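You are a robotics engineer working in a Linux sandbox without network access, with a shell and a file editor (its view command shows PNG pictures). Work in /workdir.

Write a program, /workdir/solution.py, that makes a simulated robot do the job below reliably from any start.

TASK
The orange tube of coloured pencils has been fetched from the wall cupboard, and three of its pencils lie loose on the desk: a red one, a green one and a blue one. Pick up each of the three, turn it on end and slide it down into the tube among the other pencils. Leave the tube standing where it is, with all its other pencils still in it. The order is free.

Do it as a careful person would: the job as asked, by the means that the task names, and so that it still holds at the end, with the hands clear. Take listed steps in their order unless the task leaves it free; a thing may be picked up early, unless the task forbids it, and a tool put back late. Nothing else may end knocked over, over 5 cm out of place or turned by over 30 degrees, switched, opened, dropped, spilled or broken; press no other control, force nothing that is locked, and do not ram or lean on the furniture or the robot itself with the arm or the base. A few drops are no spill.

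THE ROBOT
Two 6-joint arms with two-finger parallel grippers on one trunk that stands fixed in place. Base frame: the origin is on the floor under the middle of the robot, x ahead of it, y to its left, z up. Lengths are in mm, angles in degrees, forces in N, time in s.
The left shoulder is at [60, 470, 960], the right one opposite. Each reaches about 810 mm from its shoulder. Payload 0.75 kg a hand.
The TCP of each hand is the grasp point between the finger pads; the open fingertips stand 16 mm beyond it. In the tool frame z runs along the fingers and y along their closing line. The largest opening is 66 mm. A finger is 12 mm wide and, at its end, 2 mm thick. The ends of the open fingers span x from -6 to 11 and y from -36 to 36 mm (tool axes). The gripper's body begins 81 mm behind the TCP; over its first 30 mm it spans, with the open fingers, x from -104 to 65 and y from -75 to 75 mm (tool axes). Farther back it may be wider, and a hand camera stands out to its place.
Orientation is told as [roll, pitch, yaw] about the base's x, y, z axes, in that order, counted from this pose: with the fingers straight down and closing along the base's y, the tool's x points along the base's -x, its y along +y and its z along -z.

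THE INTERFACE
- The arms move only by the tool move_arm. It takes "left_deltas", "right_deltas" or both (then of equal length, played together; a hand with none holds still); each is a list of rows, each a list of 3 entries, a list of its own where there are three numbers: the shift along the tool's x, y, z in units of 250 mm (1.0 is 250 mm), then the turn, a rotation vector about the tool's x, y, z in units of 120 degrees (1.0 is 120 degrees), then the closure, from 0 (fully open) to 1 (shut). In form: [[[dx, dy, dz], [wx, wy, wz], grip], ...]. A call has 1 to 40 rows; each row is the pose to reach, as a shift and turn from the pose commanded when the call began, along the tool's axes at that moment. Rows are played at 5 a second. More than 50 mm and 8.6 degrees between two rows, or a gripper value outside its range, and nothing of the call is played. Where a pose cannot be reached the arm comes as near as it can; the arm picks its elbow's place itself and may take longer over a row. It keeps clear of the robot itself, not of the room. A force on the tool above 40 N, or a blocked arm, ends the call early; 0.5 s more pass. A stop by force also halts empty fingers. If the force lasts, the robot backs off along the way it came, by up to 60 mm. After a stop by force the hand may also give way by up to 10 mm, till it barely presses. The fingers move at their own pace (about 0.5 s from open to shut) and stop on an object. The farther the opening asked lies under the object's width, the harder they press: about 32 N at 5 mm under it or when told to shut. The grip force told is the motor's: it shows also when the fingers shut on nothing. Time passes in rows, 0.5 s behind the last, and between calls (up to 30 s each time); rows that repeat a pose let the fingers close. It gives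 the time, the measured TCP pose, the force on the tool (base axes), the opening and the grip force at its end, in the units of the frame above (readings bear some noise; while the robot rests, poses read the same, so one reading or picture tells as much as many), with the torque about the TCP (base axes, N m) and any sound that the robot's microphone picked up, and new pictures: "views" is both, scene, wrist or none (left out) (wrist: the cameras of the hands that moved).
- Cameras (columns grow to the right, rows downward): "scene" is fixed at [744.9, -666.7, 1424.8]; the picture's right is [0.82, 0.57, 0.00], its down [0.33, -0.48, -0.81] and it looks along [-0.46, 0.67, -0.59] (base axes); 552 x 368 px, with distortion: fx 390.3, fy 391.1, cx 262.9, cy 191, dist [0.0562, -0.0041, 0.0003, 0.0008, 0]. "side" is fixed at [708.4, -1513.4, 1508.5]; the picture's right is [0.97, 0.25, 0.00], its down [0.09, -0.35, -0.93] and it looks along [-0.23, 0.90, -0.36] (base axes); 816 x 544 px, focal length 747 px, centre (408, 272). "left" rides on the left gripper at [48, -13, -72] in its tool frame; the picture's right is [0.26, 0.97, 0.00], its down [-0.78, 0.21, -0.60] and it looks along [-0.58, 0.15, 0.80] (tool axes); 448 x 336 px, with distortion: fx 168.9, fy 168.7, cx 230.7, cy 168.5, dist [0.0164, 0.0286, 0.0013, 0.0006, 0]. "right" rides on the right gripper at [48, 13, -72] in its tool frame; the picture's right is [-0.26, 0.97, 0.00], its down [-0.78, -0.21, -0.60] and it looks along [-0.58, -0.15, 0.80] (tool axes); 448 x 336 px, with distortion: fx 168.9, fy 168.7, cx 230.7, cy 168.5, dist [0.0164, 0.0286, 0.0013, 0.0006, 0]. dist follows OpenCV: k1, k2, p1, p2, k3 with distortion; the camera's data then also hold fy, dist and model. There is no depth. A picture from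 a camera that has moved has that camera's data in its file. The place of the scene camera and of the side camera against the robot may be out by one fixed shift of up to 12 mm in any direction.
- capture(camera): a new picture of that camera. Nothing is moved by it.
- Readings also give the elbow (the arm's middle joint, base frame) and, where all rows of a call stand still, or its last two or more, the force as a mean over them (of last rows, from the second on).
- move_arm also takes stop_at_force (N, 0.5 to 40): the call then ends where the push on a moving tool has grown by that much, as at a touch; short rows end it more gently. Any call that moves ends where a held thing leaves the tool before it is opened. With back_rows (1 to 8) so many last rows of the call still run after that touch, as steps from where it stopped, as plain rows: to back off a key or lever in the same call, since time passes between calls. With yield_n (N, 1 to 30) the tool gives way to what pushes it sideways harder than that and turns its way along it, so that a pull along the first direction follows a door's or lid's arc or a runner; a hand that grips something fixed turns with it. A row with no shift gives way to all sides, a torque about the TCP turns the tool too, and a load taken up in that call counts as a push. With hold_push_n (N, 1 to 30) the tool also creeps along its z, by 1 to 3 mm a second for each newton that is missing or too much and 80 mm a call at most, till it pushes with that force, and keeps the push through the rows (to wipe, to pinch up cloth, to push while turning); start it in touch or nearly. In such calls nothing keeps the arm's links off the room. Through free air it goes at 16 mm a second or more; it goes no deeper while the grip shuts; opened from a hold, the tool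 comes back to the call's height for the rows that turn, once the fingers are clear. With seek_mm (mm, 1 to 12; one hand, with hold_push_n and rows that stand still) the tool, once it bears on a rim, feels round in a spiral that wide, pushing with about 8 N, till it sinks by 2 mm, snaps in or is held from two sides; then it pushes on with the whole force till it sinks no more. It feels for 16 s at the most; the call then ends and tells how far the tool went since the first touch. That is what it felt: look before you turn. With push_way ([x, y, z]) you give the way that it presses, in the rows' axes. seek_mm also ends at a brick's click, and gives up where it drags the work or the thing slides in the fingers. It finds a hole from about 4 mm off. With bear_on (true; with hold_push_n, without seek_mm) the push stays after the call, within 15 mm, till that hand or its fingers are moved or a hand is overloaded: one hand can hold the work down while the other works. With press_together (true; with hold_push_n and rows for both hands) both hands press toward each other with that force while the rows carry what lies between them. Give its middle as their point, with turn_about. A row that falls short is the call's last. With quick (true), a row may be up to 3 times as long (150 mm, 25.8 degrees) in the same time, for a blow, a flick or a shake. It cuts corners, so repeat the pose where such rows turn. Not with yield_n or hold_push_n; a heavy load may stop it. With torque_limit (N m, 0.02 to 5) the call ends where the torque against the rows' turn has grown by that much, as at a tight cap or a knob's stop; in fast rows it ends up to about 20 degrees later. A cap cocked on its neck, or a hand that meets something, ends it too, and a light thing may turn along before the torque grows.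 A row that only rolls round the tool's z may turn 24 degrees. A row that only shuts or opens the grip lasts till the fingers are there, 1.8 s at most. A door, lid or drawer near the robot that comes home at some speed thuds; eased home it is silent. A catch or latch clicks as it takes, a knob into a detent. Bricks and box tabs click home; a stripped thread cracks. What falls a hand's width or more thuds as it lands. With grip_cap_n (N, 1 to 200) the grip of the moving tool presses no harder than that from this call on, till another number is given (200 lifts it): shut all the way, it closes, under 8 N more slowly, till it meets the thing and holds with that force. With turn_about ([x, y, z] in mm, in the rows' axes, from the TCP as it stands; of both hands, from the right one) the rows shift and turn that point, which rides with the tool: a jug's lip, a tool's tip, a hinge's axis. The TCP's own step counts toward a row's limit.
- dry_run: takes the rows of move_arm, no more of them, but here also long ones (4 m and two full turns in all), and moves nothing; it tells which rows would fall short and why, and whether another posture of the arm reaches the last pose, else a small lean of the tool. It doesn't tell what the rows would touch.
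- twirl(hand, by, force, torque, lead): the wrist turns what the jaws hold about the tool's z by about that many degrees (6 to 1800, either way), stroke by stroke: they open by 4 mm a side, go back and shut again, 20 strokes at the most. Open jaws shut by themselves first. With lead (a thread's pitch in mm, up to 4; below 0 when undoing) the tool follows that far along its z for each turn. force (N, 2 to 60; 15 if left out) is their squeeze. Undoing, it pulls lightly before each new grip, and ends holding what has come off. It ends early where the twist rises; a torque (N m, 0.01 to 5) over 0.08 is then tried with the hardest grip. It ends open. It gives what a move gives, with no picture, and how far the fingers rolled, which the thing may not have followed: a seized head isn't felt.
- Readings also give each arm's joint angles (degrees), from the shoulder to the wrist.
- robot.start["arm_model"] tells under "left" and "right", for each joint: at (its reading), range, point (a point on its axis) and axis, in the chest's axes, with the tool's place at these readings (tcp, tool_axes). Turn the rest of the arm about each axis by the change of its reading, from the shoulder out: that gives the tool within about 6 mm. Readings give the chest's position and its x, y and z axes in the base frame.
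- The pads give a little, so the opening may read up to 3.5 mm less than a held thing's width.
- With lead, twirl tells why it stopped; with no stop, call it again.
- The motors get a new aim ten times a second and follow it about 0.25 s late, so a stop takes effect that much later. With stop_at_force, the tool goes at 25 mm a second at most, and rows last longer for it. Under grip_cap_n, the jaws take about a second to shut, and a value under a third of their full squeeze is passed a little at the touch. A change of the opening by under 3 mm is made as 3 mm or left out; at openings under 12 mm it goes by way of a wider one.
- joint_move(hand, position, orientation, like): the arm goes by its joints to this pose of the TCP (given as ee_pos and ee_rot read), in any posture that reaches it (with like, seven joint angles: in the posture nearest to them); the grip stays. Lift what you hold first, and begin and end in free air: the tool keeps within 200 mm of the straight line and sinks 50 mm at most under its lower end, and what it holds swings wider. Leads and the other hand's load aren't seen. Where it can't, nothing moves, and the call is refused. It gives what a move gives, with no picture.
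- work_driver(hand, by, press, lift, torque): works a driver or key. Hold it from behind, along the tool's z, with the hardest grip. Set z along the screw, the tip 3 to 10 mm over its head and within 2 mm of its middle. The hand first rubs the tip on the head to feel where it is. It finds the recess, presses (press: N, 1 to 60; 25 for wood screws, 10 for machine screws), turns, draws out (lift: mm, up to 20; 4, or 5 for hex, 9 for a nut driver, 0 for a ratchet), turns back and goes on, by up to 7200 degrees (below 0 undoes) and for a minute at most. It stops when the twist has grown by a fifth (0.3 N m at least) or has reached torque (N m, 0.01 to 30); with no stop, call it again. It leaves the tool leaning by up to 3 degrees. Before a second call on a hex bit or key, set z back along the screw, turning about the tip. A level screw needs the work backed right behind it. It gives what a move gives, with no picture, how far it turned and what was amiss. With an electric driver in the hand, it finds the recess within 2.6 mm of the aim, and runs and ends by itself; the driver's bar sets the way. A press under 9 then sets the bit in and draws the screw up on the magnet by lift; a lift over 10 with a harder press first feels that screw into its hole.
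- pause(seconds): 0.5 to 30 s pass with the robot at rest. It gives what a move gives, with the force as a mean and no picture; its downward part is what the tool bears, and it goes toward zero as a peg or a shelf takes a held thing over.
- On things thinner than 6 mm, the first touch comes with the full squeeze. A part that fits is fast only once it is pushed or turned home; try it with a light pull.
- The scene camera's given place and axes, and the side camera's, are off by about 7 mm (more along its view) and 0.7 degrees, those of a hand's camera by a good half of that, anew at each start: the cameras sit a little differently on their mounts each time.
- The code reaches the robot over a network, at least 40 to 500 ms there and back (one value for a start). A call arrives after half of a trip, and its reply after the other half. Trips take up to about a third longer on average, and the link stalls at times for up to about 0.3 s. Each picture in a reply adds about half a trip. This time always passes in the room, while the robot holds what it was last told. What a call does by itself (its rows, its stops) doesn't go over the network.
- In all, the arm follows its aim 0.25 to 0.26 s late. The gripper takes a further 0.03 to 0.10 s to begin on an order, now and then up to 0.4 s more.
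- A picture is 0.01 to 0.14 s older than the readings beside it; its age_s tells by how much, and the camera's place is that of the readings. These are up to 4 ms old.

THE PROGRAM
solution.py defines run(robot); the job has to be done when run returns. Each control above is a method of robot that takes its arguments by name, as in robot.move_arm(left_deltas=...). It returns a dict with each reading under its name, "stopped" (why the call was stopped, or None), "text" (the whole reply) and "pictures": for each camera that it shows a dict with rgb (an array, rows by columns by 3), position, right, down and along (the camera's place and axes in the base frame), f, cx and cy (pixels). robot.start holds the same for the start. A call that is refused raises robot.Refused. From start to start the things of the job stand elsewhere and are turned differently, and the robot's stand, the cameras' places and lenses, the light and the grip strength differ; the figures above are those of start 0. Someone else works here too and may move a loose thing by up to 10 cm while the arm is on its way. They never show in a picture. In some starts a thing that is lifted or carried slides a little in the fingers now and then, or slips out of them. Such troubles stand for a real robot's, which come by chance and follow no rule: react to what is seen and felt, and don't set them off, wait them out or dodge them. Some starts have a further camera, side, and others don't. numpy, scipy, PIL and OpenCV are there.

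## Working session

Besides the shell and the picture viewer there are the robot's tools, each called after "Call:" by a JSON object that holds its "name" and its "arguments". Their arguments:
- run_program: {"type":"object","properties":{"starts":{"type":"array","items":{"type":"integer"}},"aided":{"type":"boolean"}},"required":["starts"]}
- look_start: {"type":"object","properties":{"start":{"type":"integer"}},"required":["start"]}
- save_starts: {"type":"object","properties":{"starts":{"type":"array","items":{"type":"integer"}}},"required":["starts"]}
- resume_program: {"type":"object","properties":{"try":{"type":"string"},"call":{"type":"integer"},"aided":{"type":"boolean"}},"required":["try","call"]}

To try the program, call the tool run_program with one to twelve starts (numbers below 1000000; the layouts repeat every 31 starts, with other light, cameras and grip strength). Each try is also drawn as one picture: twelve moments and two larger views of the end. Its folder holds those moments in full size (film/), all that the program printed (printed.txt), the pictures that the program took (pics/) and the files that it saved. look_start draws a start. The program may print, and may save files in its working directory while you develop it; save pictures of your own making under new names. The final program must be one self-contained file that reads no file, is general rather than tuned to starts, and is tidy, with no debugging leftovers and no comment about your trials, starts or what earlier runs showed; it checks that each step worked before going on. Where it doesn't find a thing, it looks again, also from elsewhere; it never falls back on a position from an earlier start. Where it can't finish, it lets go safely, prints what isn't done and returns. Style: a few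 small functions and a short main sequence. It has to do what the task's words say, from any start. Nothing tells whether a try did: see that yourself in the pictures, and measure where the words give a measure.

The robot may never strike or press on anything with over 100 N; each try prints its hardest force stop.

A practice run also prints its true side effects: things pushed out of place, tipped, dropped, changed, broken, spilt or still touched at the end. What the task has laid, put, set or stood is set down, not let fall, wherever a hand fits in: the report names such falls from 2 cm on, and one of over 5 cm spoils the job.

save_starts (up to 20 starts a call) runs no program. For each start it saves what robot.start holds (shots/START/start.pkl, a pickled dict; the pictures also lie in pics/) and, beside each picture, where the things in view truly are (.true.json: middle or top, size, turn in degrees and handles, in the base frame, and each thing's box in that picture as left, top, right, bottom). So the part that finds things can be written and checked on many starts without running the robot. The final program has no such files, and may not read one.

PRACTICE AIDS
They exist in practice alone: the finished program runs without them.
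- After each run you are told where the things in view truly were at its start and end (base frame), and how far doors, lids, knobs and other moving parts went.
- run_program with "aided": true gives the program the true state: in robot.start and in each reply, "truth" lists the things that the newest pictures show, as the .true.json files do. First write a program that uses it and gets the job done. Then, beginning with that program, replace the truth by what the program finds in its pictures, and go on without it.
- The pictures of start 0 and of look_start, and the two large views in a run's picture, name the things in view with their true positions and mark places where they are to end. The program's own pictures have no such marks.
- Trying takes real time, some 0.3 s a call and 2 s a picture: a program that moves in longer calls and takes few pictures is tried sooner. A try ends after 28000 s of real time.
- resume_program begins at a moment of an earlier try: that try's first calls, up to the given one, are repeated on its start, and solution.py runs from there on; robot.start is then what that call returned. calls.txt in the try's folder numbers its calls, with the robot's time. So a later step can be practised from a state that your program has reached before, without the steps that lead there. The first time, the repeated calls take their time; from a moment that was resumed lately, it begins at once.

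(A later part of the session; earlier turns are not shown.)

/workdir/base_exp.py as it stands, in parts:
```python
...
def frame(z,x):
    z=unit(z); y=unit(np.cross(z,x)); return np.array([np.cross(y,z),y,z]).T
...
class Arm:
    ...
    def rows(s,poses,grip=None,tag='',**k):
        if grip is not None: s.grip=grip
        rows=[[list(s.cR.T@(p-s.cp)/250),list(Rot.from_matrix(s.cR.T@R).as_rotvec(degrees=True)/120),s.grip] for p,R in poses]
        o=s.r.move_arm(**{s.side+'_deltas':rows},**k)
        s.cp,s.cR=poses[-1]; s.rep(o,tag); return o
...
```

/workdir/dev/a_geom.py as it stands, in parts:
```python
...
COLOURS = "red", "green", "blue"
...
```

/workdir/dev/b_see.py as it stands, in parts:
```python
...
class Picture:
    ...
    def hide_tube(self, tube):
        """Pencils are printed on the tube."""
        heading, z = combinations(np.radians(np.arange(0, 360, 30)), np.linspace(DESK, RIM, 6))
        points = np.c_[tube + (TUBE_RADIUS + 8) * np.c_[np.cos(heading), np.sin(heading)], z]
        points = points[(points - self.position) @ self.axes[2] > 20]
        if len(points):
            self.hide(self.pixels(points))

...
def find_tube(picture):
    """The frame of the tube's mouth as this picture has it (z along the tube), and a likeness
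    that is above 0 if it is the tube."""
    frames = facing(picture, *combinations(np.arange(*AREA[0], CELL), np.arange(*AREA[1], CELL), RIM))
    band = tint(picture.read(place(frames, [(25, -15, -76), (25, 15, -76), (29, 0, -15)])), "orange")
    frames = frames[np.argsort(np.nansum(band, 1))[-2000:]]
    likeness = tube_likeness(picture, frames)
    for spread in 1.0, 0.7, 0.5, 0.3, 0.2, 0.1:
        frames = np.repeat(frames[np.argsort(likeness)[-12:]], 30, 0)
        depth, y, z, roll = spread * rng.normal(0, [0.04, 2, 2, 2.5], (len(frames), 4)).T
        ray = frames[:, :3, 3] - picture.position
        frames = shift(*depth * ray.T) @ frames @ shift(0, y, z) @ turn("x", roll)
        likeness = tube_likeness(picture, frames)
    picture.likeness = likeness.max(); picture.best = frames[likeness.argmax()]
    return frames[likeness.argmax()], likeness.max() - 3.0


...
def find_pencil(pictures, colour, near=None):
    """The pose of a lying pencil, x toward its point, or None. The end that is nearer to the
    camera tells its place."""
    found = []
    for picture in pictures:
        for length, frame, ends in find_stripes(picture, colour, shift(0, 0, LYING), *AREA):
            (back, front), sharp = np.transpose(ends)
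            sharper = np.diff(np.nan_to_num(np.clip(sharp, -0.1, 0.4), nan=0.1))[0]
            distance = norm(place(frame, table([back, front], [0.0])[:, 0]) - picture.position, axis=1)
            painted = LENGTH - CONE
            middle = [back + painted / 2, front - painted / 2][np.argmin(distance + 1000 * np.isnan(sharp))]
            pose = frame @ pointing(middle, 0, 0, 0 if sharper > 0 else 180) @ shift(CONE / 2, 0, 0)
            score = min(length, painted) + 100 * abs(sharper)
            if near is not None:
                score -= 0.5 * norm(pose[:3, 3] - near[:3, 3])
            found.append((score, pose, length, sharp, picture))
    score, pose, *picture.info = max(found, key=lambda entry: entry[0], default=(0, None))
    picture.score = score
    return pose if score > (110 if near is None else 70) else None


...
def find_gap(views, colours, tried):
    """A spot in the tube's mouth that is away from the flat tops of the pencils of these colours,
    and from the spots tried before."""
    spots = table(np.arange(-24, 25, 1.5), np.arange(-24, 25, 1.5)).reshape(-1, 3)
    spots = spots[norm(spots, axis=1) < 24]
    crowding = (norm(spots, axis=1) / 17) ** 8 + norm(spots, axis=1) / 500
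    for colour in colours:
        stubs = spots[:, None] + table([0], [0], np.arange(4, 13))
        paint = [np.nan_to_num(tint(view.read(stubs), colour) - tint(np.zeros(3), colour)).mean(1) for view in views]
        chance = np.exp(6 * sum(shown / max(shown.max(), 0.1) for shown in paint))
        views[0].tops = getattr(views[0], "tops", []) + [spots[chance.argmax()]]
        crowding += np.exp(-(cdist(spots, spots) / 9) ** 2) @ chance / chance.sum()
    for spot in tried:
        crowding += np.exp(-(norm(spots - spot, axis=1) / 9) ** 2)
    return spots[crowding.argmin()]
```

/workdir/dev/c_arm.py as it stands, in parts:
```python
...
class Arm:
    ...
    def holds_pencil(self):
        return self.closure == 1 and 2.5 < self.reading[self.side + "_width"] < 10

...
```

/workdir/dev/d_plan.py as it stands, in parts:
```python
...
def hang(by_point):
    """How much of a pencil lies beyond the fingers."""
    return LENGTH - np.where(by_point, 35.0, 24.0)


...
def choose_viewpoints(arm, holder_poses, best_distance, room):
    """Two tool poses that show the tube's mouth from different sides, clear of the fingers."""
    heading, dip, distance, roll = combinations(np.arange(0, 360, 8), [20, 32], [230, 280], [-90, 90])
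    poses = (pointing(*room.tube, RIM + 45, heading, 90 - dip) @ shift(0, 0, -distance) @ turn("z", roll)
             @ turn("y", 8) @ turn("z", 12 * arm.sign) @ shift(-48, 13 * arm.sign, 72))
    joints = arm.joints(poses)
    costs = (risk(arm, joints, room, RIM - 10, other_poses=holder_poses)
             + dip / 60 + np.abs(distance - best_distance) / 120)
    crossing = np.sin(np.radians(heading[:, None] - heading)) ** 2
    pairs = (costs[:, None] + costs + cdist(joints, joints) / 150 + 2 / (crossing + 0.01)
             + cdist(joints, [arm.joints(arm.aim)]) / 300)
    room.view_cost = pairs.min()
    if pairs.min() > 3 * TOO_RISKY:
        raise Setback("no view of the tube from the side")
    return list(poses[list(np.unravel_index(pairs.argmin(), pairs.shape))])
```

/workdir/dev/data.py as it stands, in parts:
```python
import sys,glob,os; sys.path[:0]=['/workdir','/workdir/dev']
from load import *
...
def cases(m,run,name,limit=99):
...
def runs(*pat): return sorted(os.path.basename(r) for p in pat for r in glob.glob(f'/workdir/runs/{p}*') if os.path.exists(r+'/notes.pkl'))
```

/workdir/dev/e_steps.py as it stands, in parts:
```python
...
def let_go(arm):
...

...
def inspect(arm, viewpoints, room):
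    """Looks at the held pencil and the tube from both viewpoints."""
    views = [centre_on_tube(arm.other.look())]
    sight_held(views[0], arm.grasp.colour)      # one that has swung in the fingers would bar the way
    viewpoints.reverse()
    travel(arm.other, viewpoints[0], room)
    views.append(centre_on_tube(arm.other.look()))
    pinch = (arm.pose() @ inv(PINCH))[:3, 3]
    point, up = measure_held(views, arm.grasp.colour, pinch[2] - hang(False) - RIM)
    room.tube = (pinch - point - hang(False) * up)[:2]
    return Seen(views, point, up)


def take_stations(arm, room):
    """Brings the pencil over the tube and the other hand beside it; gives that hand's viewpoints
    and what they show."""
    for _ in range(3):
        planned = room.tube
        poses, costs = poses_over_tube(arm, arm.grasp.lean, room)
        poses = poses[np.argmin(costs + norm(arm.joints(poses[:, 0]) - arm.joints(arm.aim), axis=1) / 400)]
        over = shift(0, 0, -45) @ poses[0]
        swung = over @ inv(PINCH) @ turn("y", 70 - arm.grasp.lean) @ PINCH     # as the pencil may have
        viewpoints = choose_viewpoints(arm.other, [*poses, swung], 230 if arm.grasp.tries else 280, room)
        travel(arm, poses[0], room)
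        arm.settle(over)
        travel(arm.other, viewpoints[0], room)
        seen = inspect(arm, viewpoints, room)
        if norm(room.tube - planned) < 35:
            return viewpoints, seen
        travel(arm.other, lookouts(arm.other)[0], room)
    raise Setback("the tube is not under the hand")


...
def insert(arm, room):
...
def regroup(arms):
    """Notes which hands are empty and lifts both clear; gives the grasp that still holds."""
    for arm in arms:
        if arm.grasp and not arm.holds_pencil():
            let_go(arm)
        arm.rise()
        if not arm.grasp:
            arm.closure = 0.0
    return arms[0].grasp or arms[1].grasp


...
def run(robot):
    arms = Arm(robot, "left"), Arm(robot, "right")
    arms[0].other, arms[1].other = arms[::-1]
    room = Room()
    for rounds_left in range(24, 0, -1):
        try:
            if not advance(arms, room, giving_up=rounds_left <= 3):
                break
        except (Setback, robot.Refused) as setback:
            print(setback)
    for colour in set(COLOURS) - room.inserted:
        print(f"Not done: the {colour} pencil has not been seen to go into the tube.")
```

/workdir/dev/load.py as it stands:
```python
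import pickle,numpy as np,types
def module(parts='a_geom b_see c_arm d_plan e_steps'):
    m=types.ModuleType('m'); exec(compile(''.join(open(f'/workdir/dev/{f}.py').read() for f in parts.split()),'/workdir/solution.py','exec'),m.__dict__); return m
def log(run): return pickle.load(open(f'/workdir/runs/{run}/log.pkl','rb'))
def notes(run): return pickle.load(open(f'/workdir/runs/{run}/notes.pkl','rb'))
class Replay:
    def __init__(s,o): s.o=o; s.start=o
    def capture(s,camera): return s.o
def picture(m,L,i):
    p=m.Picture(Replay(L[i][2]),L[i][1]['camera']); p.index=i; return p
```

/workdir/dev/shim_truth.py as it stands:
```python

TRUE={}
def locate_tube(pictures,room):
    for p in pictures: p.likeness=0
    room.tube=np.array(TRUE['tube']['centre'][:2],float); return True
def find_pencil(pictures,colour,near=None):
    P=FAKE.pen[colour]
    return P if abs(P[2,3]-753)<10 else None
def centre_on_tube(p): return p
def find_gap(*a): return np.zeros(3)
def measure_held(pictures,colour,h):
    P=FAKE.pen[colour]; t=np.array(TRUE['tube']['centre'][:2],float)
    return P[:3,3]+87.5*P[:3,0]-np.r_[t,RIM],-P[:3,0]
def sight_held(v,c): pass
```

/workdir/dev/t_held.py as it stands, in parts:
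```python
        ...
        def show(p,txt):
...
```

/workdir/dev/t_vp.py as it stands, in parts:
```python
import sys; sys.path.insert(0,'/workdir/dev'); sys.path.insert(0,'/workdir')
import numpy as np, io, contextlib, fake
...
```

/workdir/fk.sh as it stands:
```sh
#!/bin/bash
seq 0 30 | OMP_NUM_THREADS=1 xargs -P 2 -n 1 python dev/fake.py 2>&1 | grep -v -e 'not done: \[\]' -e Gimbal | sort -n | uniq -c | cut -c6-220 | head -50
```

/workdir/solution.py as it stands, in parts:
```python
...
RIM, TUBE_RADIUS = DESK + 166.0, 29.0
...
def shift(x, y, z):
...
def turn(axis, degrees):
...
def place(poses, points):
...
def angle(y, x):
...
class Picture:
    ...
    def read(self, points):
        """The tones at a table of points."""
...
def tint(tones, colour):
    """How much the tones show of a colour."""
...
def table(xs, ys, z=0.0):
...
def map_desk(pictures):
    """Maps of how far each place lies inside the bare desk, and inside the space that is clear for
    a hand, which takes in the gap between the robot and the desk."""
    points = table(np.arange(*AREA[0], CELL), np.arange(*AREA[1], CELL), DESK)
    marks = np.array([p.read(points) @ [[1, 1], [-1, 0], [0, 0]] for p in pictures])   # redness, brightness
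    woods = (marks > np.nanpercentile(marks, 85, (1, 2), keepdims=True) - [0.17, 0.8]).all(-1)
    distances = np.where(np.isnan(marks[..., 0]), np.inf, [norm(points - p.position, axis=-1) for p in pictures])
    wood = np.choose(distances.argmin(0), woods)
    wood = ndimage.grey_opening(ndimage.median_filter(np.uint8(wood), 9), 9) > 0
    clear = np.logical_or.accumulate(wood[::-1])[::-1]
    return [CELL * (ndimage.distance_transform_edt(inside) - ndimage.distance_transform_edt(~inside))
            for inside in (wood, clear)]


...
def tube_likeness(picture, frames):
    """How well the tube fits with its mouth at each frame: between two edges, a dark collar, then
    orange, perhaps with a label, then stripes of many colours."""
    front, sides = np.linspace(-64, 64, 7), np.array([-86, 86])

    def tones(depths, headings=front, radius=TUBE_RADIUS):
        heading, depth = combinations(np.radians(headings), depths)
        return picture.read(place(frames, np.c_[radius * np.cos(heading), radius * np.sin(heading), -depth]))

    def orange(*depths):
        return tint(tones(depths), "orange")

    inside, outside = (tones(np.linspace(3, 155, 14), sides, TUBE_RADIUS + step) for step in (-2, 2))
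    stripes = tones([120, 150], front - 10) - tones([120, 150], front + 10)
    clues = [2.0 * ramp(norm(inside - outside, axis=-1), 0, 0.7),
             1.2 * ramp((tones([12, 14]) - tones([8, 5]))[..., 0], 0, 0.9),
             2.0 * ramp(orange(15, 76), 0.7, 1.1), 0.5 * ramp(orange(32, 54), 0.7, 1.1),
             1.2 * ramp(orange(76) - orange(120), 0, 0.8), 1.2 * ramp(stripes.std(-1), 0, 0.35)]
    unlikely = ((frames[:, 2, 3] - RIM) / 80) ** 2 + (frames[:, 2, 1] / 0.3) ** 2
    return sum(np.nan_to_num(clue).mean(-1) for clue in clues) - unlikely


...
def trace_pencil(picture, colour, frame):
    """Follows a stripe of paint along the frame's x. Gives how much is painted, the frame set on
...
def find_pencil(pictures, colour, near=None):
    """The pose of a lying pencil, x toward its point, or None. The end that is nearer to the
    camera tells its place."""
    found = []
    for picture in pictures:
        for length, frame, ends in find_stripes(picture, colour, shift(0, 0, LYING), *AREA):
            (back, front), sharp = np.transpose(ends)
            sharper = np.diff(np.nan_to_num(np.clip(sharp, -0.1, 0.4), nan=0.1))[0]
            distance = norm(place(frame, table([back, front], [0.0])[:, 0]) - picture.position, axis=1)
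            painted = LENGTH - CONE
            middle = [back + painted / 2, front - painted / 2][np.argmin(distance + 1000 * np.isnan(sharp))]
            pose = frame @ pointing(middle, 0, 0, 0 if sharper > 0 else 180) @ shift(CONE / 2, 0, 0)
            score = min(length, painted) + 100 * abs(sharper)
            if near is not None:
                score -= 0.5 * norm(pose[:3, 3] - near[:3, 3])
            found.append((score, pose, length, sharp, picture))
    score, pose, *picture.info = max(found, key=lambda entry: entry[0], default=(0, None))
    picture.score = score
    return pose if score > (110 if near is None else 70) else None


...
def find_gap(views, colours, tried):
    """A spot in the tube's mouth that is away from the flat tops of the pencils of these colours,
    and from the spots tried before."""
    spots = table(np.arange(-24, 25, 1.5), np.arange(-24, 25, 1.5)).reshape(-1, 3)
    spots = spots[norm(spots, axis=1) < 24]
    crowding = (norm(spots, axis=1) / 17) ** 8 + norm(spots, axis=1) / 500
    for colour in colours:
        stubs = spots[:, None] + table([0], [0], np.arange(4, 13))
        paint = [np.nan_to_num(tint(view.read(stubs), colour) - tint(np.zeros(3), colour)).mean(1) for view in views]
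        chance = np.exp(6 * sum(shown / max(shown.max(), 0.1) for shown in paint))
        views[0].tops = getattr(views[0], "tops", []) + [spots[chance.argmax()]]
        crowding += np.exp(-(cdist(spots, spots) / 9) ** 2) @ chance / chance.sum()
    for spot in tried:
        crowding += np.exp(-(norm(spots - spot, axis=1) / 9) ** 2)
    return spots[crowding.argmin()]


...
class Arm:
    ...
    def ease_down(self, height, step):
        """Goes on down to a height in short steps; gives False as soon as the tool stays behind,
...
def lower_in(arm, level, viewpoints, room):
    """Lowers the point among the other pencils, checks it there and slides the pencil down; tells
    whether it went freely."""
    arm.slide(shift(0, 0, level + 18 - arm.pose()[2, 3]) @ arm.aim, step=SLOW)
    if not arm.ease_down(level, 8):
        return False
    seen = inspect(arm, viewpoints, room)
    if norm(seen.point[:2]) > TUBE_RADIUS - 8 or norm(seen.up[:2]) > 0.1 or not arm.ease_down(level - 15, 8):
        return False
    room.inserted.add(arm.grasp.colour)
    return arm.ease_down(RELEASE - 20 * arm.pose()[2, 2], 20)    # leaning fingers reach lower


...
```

View /workdir/v/a.png

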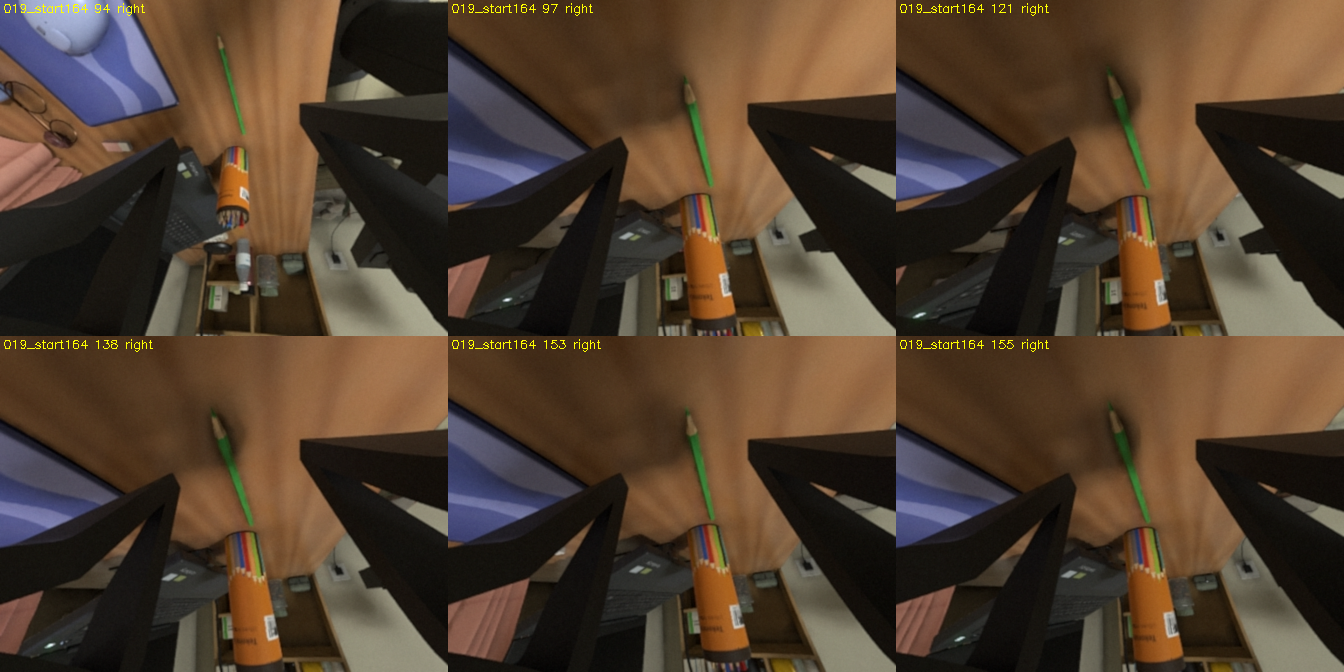

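```bash
cd /workdir && cat > dev/t_pick.py <<'E'
from data import *
m=module(); rows=[]
for r in runs(*sys.argv[1:]):
    L=log(r); N=[n for n in notes(r) if n[0]=='find_pencil' and n[2][2] is not None and n[3] is not None]
    for i,(n,k,o) in enumerate(L):
        if n=='move_arm' and 'stop_at_force' in k and i+2<len(L) and L[i+1][0]=='move_arm':
            h='left' if 'left_deltas' in k else 'right'
            if L[i+1][1].get(h+'_deltas',[[0,0,0]])[0][2]!=1 or k[h+'_deltas'][0][2]==1: continue
            s=[x for x in N if x[1][0]<i][-1]; c=s[2][0]; P=s[3]; d=P[:3,3]-s[4][c]['centre']
            o2=L[i+1][2]; lean=-o[h+'_ee_rot'][1]; tool=np.array(o[h+'_ee_pos']); rel=(m.inv(P)@[*tool,1])[:2]
            rows.append((r,i,h[0],c[0],[lean,rel[0],rel[1],d@P[:3,0],d@P[:3,1],tool[2]-753.5-12*np.cos(np.radians(lean)),o2[h+'_ee_pos'][2]-tool[2],o2[h+'_width'],L[i+2][2].get(h+'_width',0),o[h+'_ft_force'][2],o2[h+'_grasp_force']]))
np.set_printoptions(precision=1)
a=np.array([x[4] for x in rows]); print(len(a),'lean along across errx erry touchz rise w w2 Fz grip'); print(np.percentile(a,[0,10,50,90,100],0))
for x in rows:
    if x[4][7]<5.2 or x[4][6]>0.8 or x[4][8]<5: print(*x[:4],np.array(x[4]))
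for l in (0,10,20,30,38):
    b=a[abs(a[:,0]-l)<4]; print(l,len(b),'touch',np.percentile(b[:,5],[0,50,100]),'w',np.percentile(b[:,7],[0,10,50,100]))
E
python dev/t_pick.py 012 013 014 019
```

```text
168 lean along across errx erry touchz rise w w2 Fz grip
[[ -0.6 -75.9  -3.9 -12.5 -14.2  -1.6  -0.5   0.    0.   -2.2  19.5]
 [ -0.1 -73.2  -1.9  -6.5  -4.8  -0.5  -0.1   6.2   5.5  -0.8  23. ]
 [ 10.  -66.9   0.3   0.5   0.9   2.    0.1   6.3   6.3   0.8  32.6]
 [ 30.1  55.3   2.9   6.3   8.1   5.7   0.2   6.5   6.5   2.6  33.3]
 [ 38.9  61.3   4.8  17.7  15.2   8.8   3.1   6.6  33.    4.2  34. ]]
012_start8 150 r b [ 10.8 -67.9   3.6  -3.5   4.9   2.6   0.9   6.2   6.2   0.5  33.2]
013_start4 12 l r [ 38.3 -73.2   1.3 -10.5   2.4   4.3   0.1   6.3   0.    1.   33.3]
013_start4 28 l r [ 38.2 -74.9   0.6 -10.6   2.3   4.5   0.1   6.3   0.   -0.9  33.2]
013_start4 158 r g [-0.5 54.5  3.   2.6 -0.2  1.   0.   6.3  0.   0.  33.3]
013_start8 171 l b [ 20.1 -75.5  -1.8 -11.3   6.6   1.    0.    6.2   0.    1.1  33.1]
014_start103 94 r g [-0.5 53.6  1.3  3.8 -7.2  5.3  3.1  0.  33.  -0.2 21.6]
014_start105 94 r g [10.  55.3  2.5 -3.6  1.3  2.2  0.   6.4  0.  -0.8 29. ]
014_start94 55 r b [ 10.4 -69.3   0.4  -0.5   1.    2.6   0.1   6.5   0.    2.   19.9]
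019_start155 12 r b [ -0.1 -62.6   0.8  -2.1   8.5   1.4   0.1   6.5   0.    0.   28. ]
019_start155 130 l g [ -0.5 -67.8   2.8  -4.7   2.5   1.7   1.4   6.5   5.8  -1.1  27.8]
019_start157 55 r b [ -0.1 -62.7  -0.7   0.7   3.2   0.3   0.1   6.5   0.    1.3  26.3]
019_start163 74 l b [ 19.4 -71.5   1.2  -1.2   8.4   6.6   1.9   0.   32.8  -2.2  25.2]
019_start163 130 r g [10.1 54.3 -1.4 -3.5  0.6  3.4  0.1  6.4  0.  -0.5 33.5]
019_start164 123 r g [20.3 55.7 -0.3 17.  14.2 -0.3  3.   0.  32.9 -1.2 26.1]
019_start164 140 r g [20.1 56.   0.  17.  14.5 -0.5  2.3  0.  32.9  1.2 23.8]
019_start164 157 r g [20.2 56.1  0.1 17.7 13.6 -0.5  0.   3.8  3.8  1.8 32.8]
019_start178 12 r b [ 10.1 -67.3   0.3  -8.3   7.7   2.1   0.2   6.3   0.   -0.9  33. ]
019_start178 149 r g [ 10.  -63.5   0.1  -7.6   6.3   2.1   0.1   6.3   0.    0.   33.2]
019_start182 118 r g [ -0.  -65.7  -2.    6.3  -8.   -0.9   0.2   6.4   0.    2.1  24.6]
0 61 touch [-1.6  1.   5.3] w [0.  6.2 6.3 6.6]
10 58 touch [-0.9  2.3  4.2] w [5.7 6.2 6.4 6.6]
20 29 touch [-0.5  3.8  6.8] w [0.  3.  6.2 6.6]
30 6 touch [1.5 6.7 7.6] w [5.7 6.  6.2 6.6]
38 14 touch [2.  5.2 8.8] w [6.2 6.2 6.3 6.5]
```

```bash
cd /workdir && cat > dev/t_sharp.py <<'E'
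from data import *
import warnings; warnings.simplefilter('ignore')
m=module(); a=[]
for r in runs(*sys.argv[1:]):
    for ps,e,v,T in cases(m,r,'find_pencil'):
        c,tube,near=e
        if near is None or v is None: continue
        ps[0].hide_tube(tube); p=m.find_pencil(ps,c,near); s=ps[0].info[1]
        t=np.nan_to_num(np.clip(s,-.1,.4),nan=.1); s=s if t[1]>t[0] else s[::-1]
        if p[:3,0]@near[:3,0]<0: s=s[::-1]
        a.append([*s,ps[0].score,ps[0].position[2]>950])
        if abs(t[1]-t[0])<.12 or p[:3,0]@near[:3,0]<0: print(ps[0].tag,c,s,round(ps[0].position[2]))
a=np.array(a)
for h in 0,1: b=a[a[:,3]==h]; print(h,len(b),np.isnan(b).sum(0)); print(np.nanpercentile(b[:,:3],[0,5,50,95,100],0).T)
E
python dev/t_sharp.py 014 015 019
```

```text
019_start164:97r green [-0.01 -0.07] 854
019_start164:108r green [-0.01 -0.15] 865
019_start164:119r green [-0.02  0.04] 854
0 235 [3 0 0 0]
[[ -0.94  -0.65  -0.15   0.02   0.07]
 [ -0.15   0.17   0.35   0.55   0.71]
 [117.56 164.62 190.06 202.36 203.72]]
1 182 [1 3 0 0]
[[ -0.19  -0.14  -0.07   0.01   0.04]
 [  0.14   0.23   0.38   0.51   0.74]
 [150.94 167.02 186.1  197.73 202.5 ]]
```

```bash
cd /workdir && ./fk.sh | cut -c1-175 > /tmp/fk_before.txt; python - <<'E'
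import sys; sys.path.insert(0,'/workdir/dev'); from sub import *
sub('b_see','''            sharper = np.diff(np.nan_to_num(np.clip(sharp, -0.1, 0.4), nan=0.1))[0]
''','''            sharper = np.diff(np.nan_to_num(np.clip(sharp, -0.1, 0.4), nan=0.1))[0]
            if near is not None:
                sharper += 0.15 * frame[:3, 0] @ near[:3, 0]
''')
sub('b_see','(110 if near is None else 70)','(110 if near is None else 80)')
sub('d_plan','35.0, 24.0','44.0, 24.0')
E
./fk.sh | cut -c1-175 > /tmp/fk_after.txt; paste <(grep -o "^ *1 [0-9]* \|[0-9.]* [RL] [a-z]* pt [0-9]*" /tmp/fk_before.txt | tr '\n' ' ' | sed 's/  1 /\n/g') <(grep -o "^ *1 [0-9]* \|[0-9.]* [RL] [a-z]* pt [0-9]*" /tmp/fk_after.txt | tr '\n' ' '| sed 's/  1 /\n/g'); grep -v view /tmp/fk_after.txt
```

```text
 1 0  3.7 R green pt 10	 1 0  3.7 R green pt 20
1 	1 
2 	2 
3  3.3 R green pt 10 3.5 R blue pt 0	3  3.3 R green pt 10 3.5 R blue pt 0
4  3.7 R green pt 10 3.9 R blue pt 0	4  3.7 R green pt 20 3.7 R blue pt 0
5  4.9 R green pt 38 4.8 R blue pt 0	5  5.0 R green pt 38 4.7 R blue pt 0
6  3.2 R green pt 10	6  3.2 R green pt 20
7  3.4 R green pt 10	7  3.3 R green pt 20
8  3.1 R green pt 10 3.3 R blue pt 0	8  3.1 R green pt 10 3.2 R blue pt 0
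9  3.4 R green pt 20	9  3.4 R green pt 20
10  3.0 R green pt 10	10  3.0 R green pt 10
11 	11 
12  3.2 R green pt 10	12  3.1 R green pt 10
13  3.2 R green pt 10	13  3.2 R green pt 20
14  3.3 R green pt 10	14  3.3 R green pt 10
15  3.3 R green pt 10	15  3.3 R green pt 10
16  3.1 R green pt 10	16  3.1 R green pt 10
17  3.4 R green pt 10	17  3.4 R green pt 10
18  3.8 R green pt 10	18  3.8 R green pt 10
19  3.4 R green pt 10	19  3.4 R green pt 10
20  3.2 R green pt 10	20  3.2 R green pt 10
21  3.0 R green pt 10	21  3.0 R green pt 10
22 	22 
23  3.1 R green pt 10	23  3.0 R green pt 10
24  3.2 R green pt 10	24  3.1 R green pt 10
25  4.1 R green pt 20	25  4.1 R green pt 20
26  3.0 R green pt 10	26  3.0 R green pt 10
27  3.1 R green pt 10	27  3.1 R green pt 10
28  3.9 R green pt 10	28  4.0 R green pt 10
29  3.6 R green pt 10	29  3.6 R green pt 10
30  3.2 R green pt 20 4.1 R blue pt 10 	30  3.2 R green pt 20 3.9 R blue pt 10 
```

```bash
cd /workdir && python - <<'E'
import sys; sys.path.insert(0,'/workdir/dev'); from sub import *
sub('b_see','''picture.best = frames[likeness.argmax()]
''','''picture.best = frames[likeness.argmax()]  #DBG
''')
sub('b_see','''            found.append((score, pose, length, sharp, picture))
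    score, pose, *picture.info = max(found, key=lambda entry: entry[0], default=(0, None))
    picture.score = score
''','''            found.append((score, pose))
    score, pose = max(found, key=lambda entry: entry[0], default=(0, None))
    picture.score = score  #DBG
''')
sub('b_see','''        views[0].tops = getattr(views[0], "tops", []) + [spots[chance.argmax()]]
''','')
sub('d_plan','''    room.view_cost = pairs.min()
''','''    room.view_cost = pairs.min()  #DBG
''')
sub('e_steps','''    """Brings the pencil over the tube and the other hand beside it; gives that hand's viewpoints
    and what they show."""''','''    """Brings the pencil over the tube and the other hand beside it, clear of the pencil even if that
    has swung in the fingers; gives that hand's viewpoints and what they show."""''')
sub('e_steps','''     # as the pencil may have''','')
sub('e_steps','''    sight_held(views[0], arm.grasp.colour)      # one that has swung in the fingers would bar the way''','''    sight_held(views[0], arm.grasp.colour)      # unless it hangs down, it may bar the way round''')
sub('e_steps','''        if arm.grasp and not arm.holds_pencil():
            let_go(arm)''','''        if arm.grasp and not arm.holds_pencil():
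            print(f"the {arm.grasp.colour} pencil has slipped out of the fingers")
            let_go(arm)''')
sub('e_steps','''            print(setback)
    for colour in set(COLOURS) - room.inserted:''','''            print(setback)
    else:
        print("Not done: the final look at the tube and the desk.")
    for colour in sorted(set(COLOURS) - room.inserted):''')
E
cat > mk.sh <<'E'
#!/bin/bash
# mk.sh [truth|log|final]
cd /workdir/dev; f="a_geom.py b_see.py c_arm.py d_plan.py e_steps.py"
case $1 in truth) f="$f shim_truth.py shim_log.py";; log) f="$f shim_log.py";; esac
cat $f > ../solution.py
[ "$1" = final ] && python - <<'P'
s=''.join(l for l in open('../solution.py') if '#DBG' not in l).rstrip()+'\n'; open('../solution.py','w').write(s)
P
python -m py_compile ../solution.py; wc -l ../solution.py
E
./mk.sh final; awk 'length>108{print FILENAME":"FNR": "length}' solution.py; python -m pyflakes solution.py 2>&1 | head; grep -n "#" solution.py | cut -c1-150
```

```text
882 ../solution.py
solution.py:158: 113
solution.py:183: 109
solution.py:270: 109
solution.py:341: 117
solution.py:821: 109
python3.13: No module named pyflakes
16:DESK = 750.0                                # height of the desk top
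17:LYING = DESK + 3.5                          # height of a lying pencil's axis
19:LENGTH, CONE = 175.0, 21.0                  # a pencil and its sharpened part
20:AREA = (230.0, 700.0), (-560.0, 560.0)      # the part of the room that is searched, x and y
21:STAND_FRONT, STAND_TOP = 195.0, 850.0       # the robot's own stand
27:Seen = namedtuple("Seen", "views point up")  # a held pencil, counted from the tube's mouth
34:        self.tube = None                    # x and y
35:        self.pencils = {}                   # the pose of each lying pencil by colour, x to its point
36:        self.inserted = set()               # the colours that have gone into the tube
37:        self.bare = self.clear = None       # see map_desk
44:# ---------------------------------------------------------------- geometry
87:# ---------------------------------------------------------------- seeing
89:FINGERS = np.array([[(0, 112), (182, 110), (186, 142), (88, 336), (0, 336)],   # in the left picture
156:    marks = np.array([p.read(points) @ [[1, 1], [-1, 0], [0, 0]] for p in pictures])   # redness, brightness
349:# ---------------------------------------------------------------- arms
352:JOINT_LOW = np.array([-165, -85, 28, -165, 20, -168])   # short of the stops and singular poses
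354:HAND_BALLS = np.array(                                  # x, y, z and radius in the tool frame
359:PINCH = shift(0, 0, -12)                                # the TCP, seen from a held pencil's axis
360:BRISK, SLOW = 30.0, 6.0                                 # mm a row; after slow rows the lag is steady
369:        self.aim = self.pose()              # the pose last commanded
420:            if reply["stopped"]:            # a stop halts both arms where they are
487:# ---------------------------------------------------------------- planning
489:RELEASE = RIM + 30.0        # height of the pinch at which the fingers just clear the other pencils
657:# ---------------------------------------------------------------- steps
767:    sight_held(views[0], arm.grasp.colour)      # unless it hangs down, it may bar the way round
824:    return arm.ease_down(RELEASE - 20 * arm.pose()[2, 2], 20)    # leaning fingers reach lower
```

```bash
cd /workdir && python - <<'E'
import sys; sys.path.insert(0,'/workdir/dev'); from sub import *
sub('b_see','''    distances = np.where(np.isnan(marks[..., 0]), np.inf, [norm(points - p.position, axis=-1) for p in pictures])
    wood = np.choose(distances.argmin(0), woods)
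''','''    distances = [norm(points - p.position, axis=-1) for p in pictures]
    wood = np.choose(np.where(np.isnan(marks[..., 0]), np.inf, distances).argmin(0), woods)
''')
sub('b_see','''    inside, outside = (tones(np.linspace(3, 155, 14), sides, TUBE_RADIUS + step) for step in (-2, 2))
''','''    inside, outside = (tones(np.linspace(3, 155, 14), sides, TUBE_RADIUS + by) for by in (-2, 2))
''')
sub('b_see','''        return picture.read(place(frames, np.c_[radius * np.cos(heading), radius * np.sin(heading), -depth]))
''','''        points = np.c_[radius * np.cos(heading), radius * np.sin(heading), -depth]
        return picture.read(place(frames, points))
''')
sub('b_see','''    for colour in colours:
        stubs = spots[:, None] + table([0], [0], np.arange(4, 13))
        paint = [np.nan_to_num(tint(view.read(stubs), colour) - tint(np.zeros(3), colour)).mean(1) for view in views]
''','''    stubs = [view.read(spots[:, None] + table([0], [0], np.arange(4, 13))) for view in views]
    for colour in colours:
        paint = [np.nan_to_num(tint(tones, colour) - tint(np.zeros(3), colour)).mean(1) for tones in stubs]
''')
sub('b_see','''            middle = [back + painted / 2, front - painted / 2][np.argmin(distance + 1000 * np.isnan(sharp))]
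''','''            nearer = np.argmin(distance + 1000 * np.isnan(sharp))
            middle = [back + painted / 2, front - painted / 2][nearer]
''')
sub('e_steps','''    if norm(seen.point[:2]) > TUBE_RADIUS - 8 or norm(seen.up[:2]) > 0.1 or not arm.ease_down(level - 15, 8):
''','''    in_mouth = norm(seen.point[:2]) < TUBE_RADIUS - 8 and norm(seen.up[:2]) < 0.1
    if not (in_mouth and arm.ease_down(level - 15, 8)):
''')
E
./fk.sh | awk '{print $2":"$10}' | tr '\n' ' '; ./mk.sh final; awk 'length>108{print FILENAME":"FNR": "$0}' solution.py; cp solution.py /tmp/final_v1.py; python -c "print([s%31 for s in range(1000,1012)])"
```

```text
0:5.1 1:5.4 2:5.2 3:5.0 4:5.1 5:5.1 6:5.6 7:5.2 8:5.1 9:5.1 10:5.3 11:5.6 12:5.4 13:5.5 14:5.4 15:5.6 16:5.3 17:5.5 18:5.4 19:5.4 20:5.2 21:5.7 22:5.2 23:4.8 24:4.7 25:5.4 26:5.5 27:5.7 28:5.1 29:5.4 30:5.4 885 ../solution.py
solution.py:271:     stripes = [trace_pencil(picture, colour, plane @ shift(*(a + b) / 2) @ turn("z", angle(*(b - a)[1::-1])))
[8, 9, 10, 11, 12, 13, 14, 15, 16, 17, 18, 19]
```

```bash
cd /workdir && python - <<'E'
import sys; sys.path.insert(0,'/workdir/dev'); from sub import *
sub('b_see','''    stripes = [trace_pencil(picture, colour, plane @ shift(*(a + b) / 2) @ turn("z", angle(*(b - a)[1::-1])))
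               for a, b in ends[:16]]
''','''    frames = [plane @ shift(*(a + b) / 2) @ turn("z", angle(*(b - a)[1::-1])) for a, b in ends[:16]]
    stripes = [trace_pencil(picture, colour, frame) for frame in frames]
''')
E
./mk.sh final; python dev/t_same.py 019_start16 | tail -8; cp solution.py /tmp/final_v1.py
```

```text
885 ../solution.py
019_start164:97r green near was [-14.   2.] now [-13. -18.] 132
019_start164:108r green near was [-10.   3.] now [-10. -17.] 133
86
```

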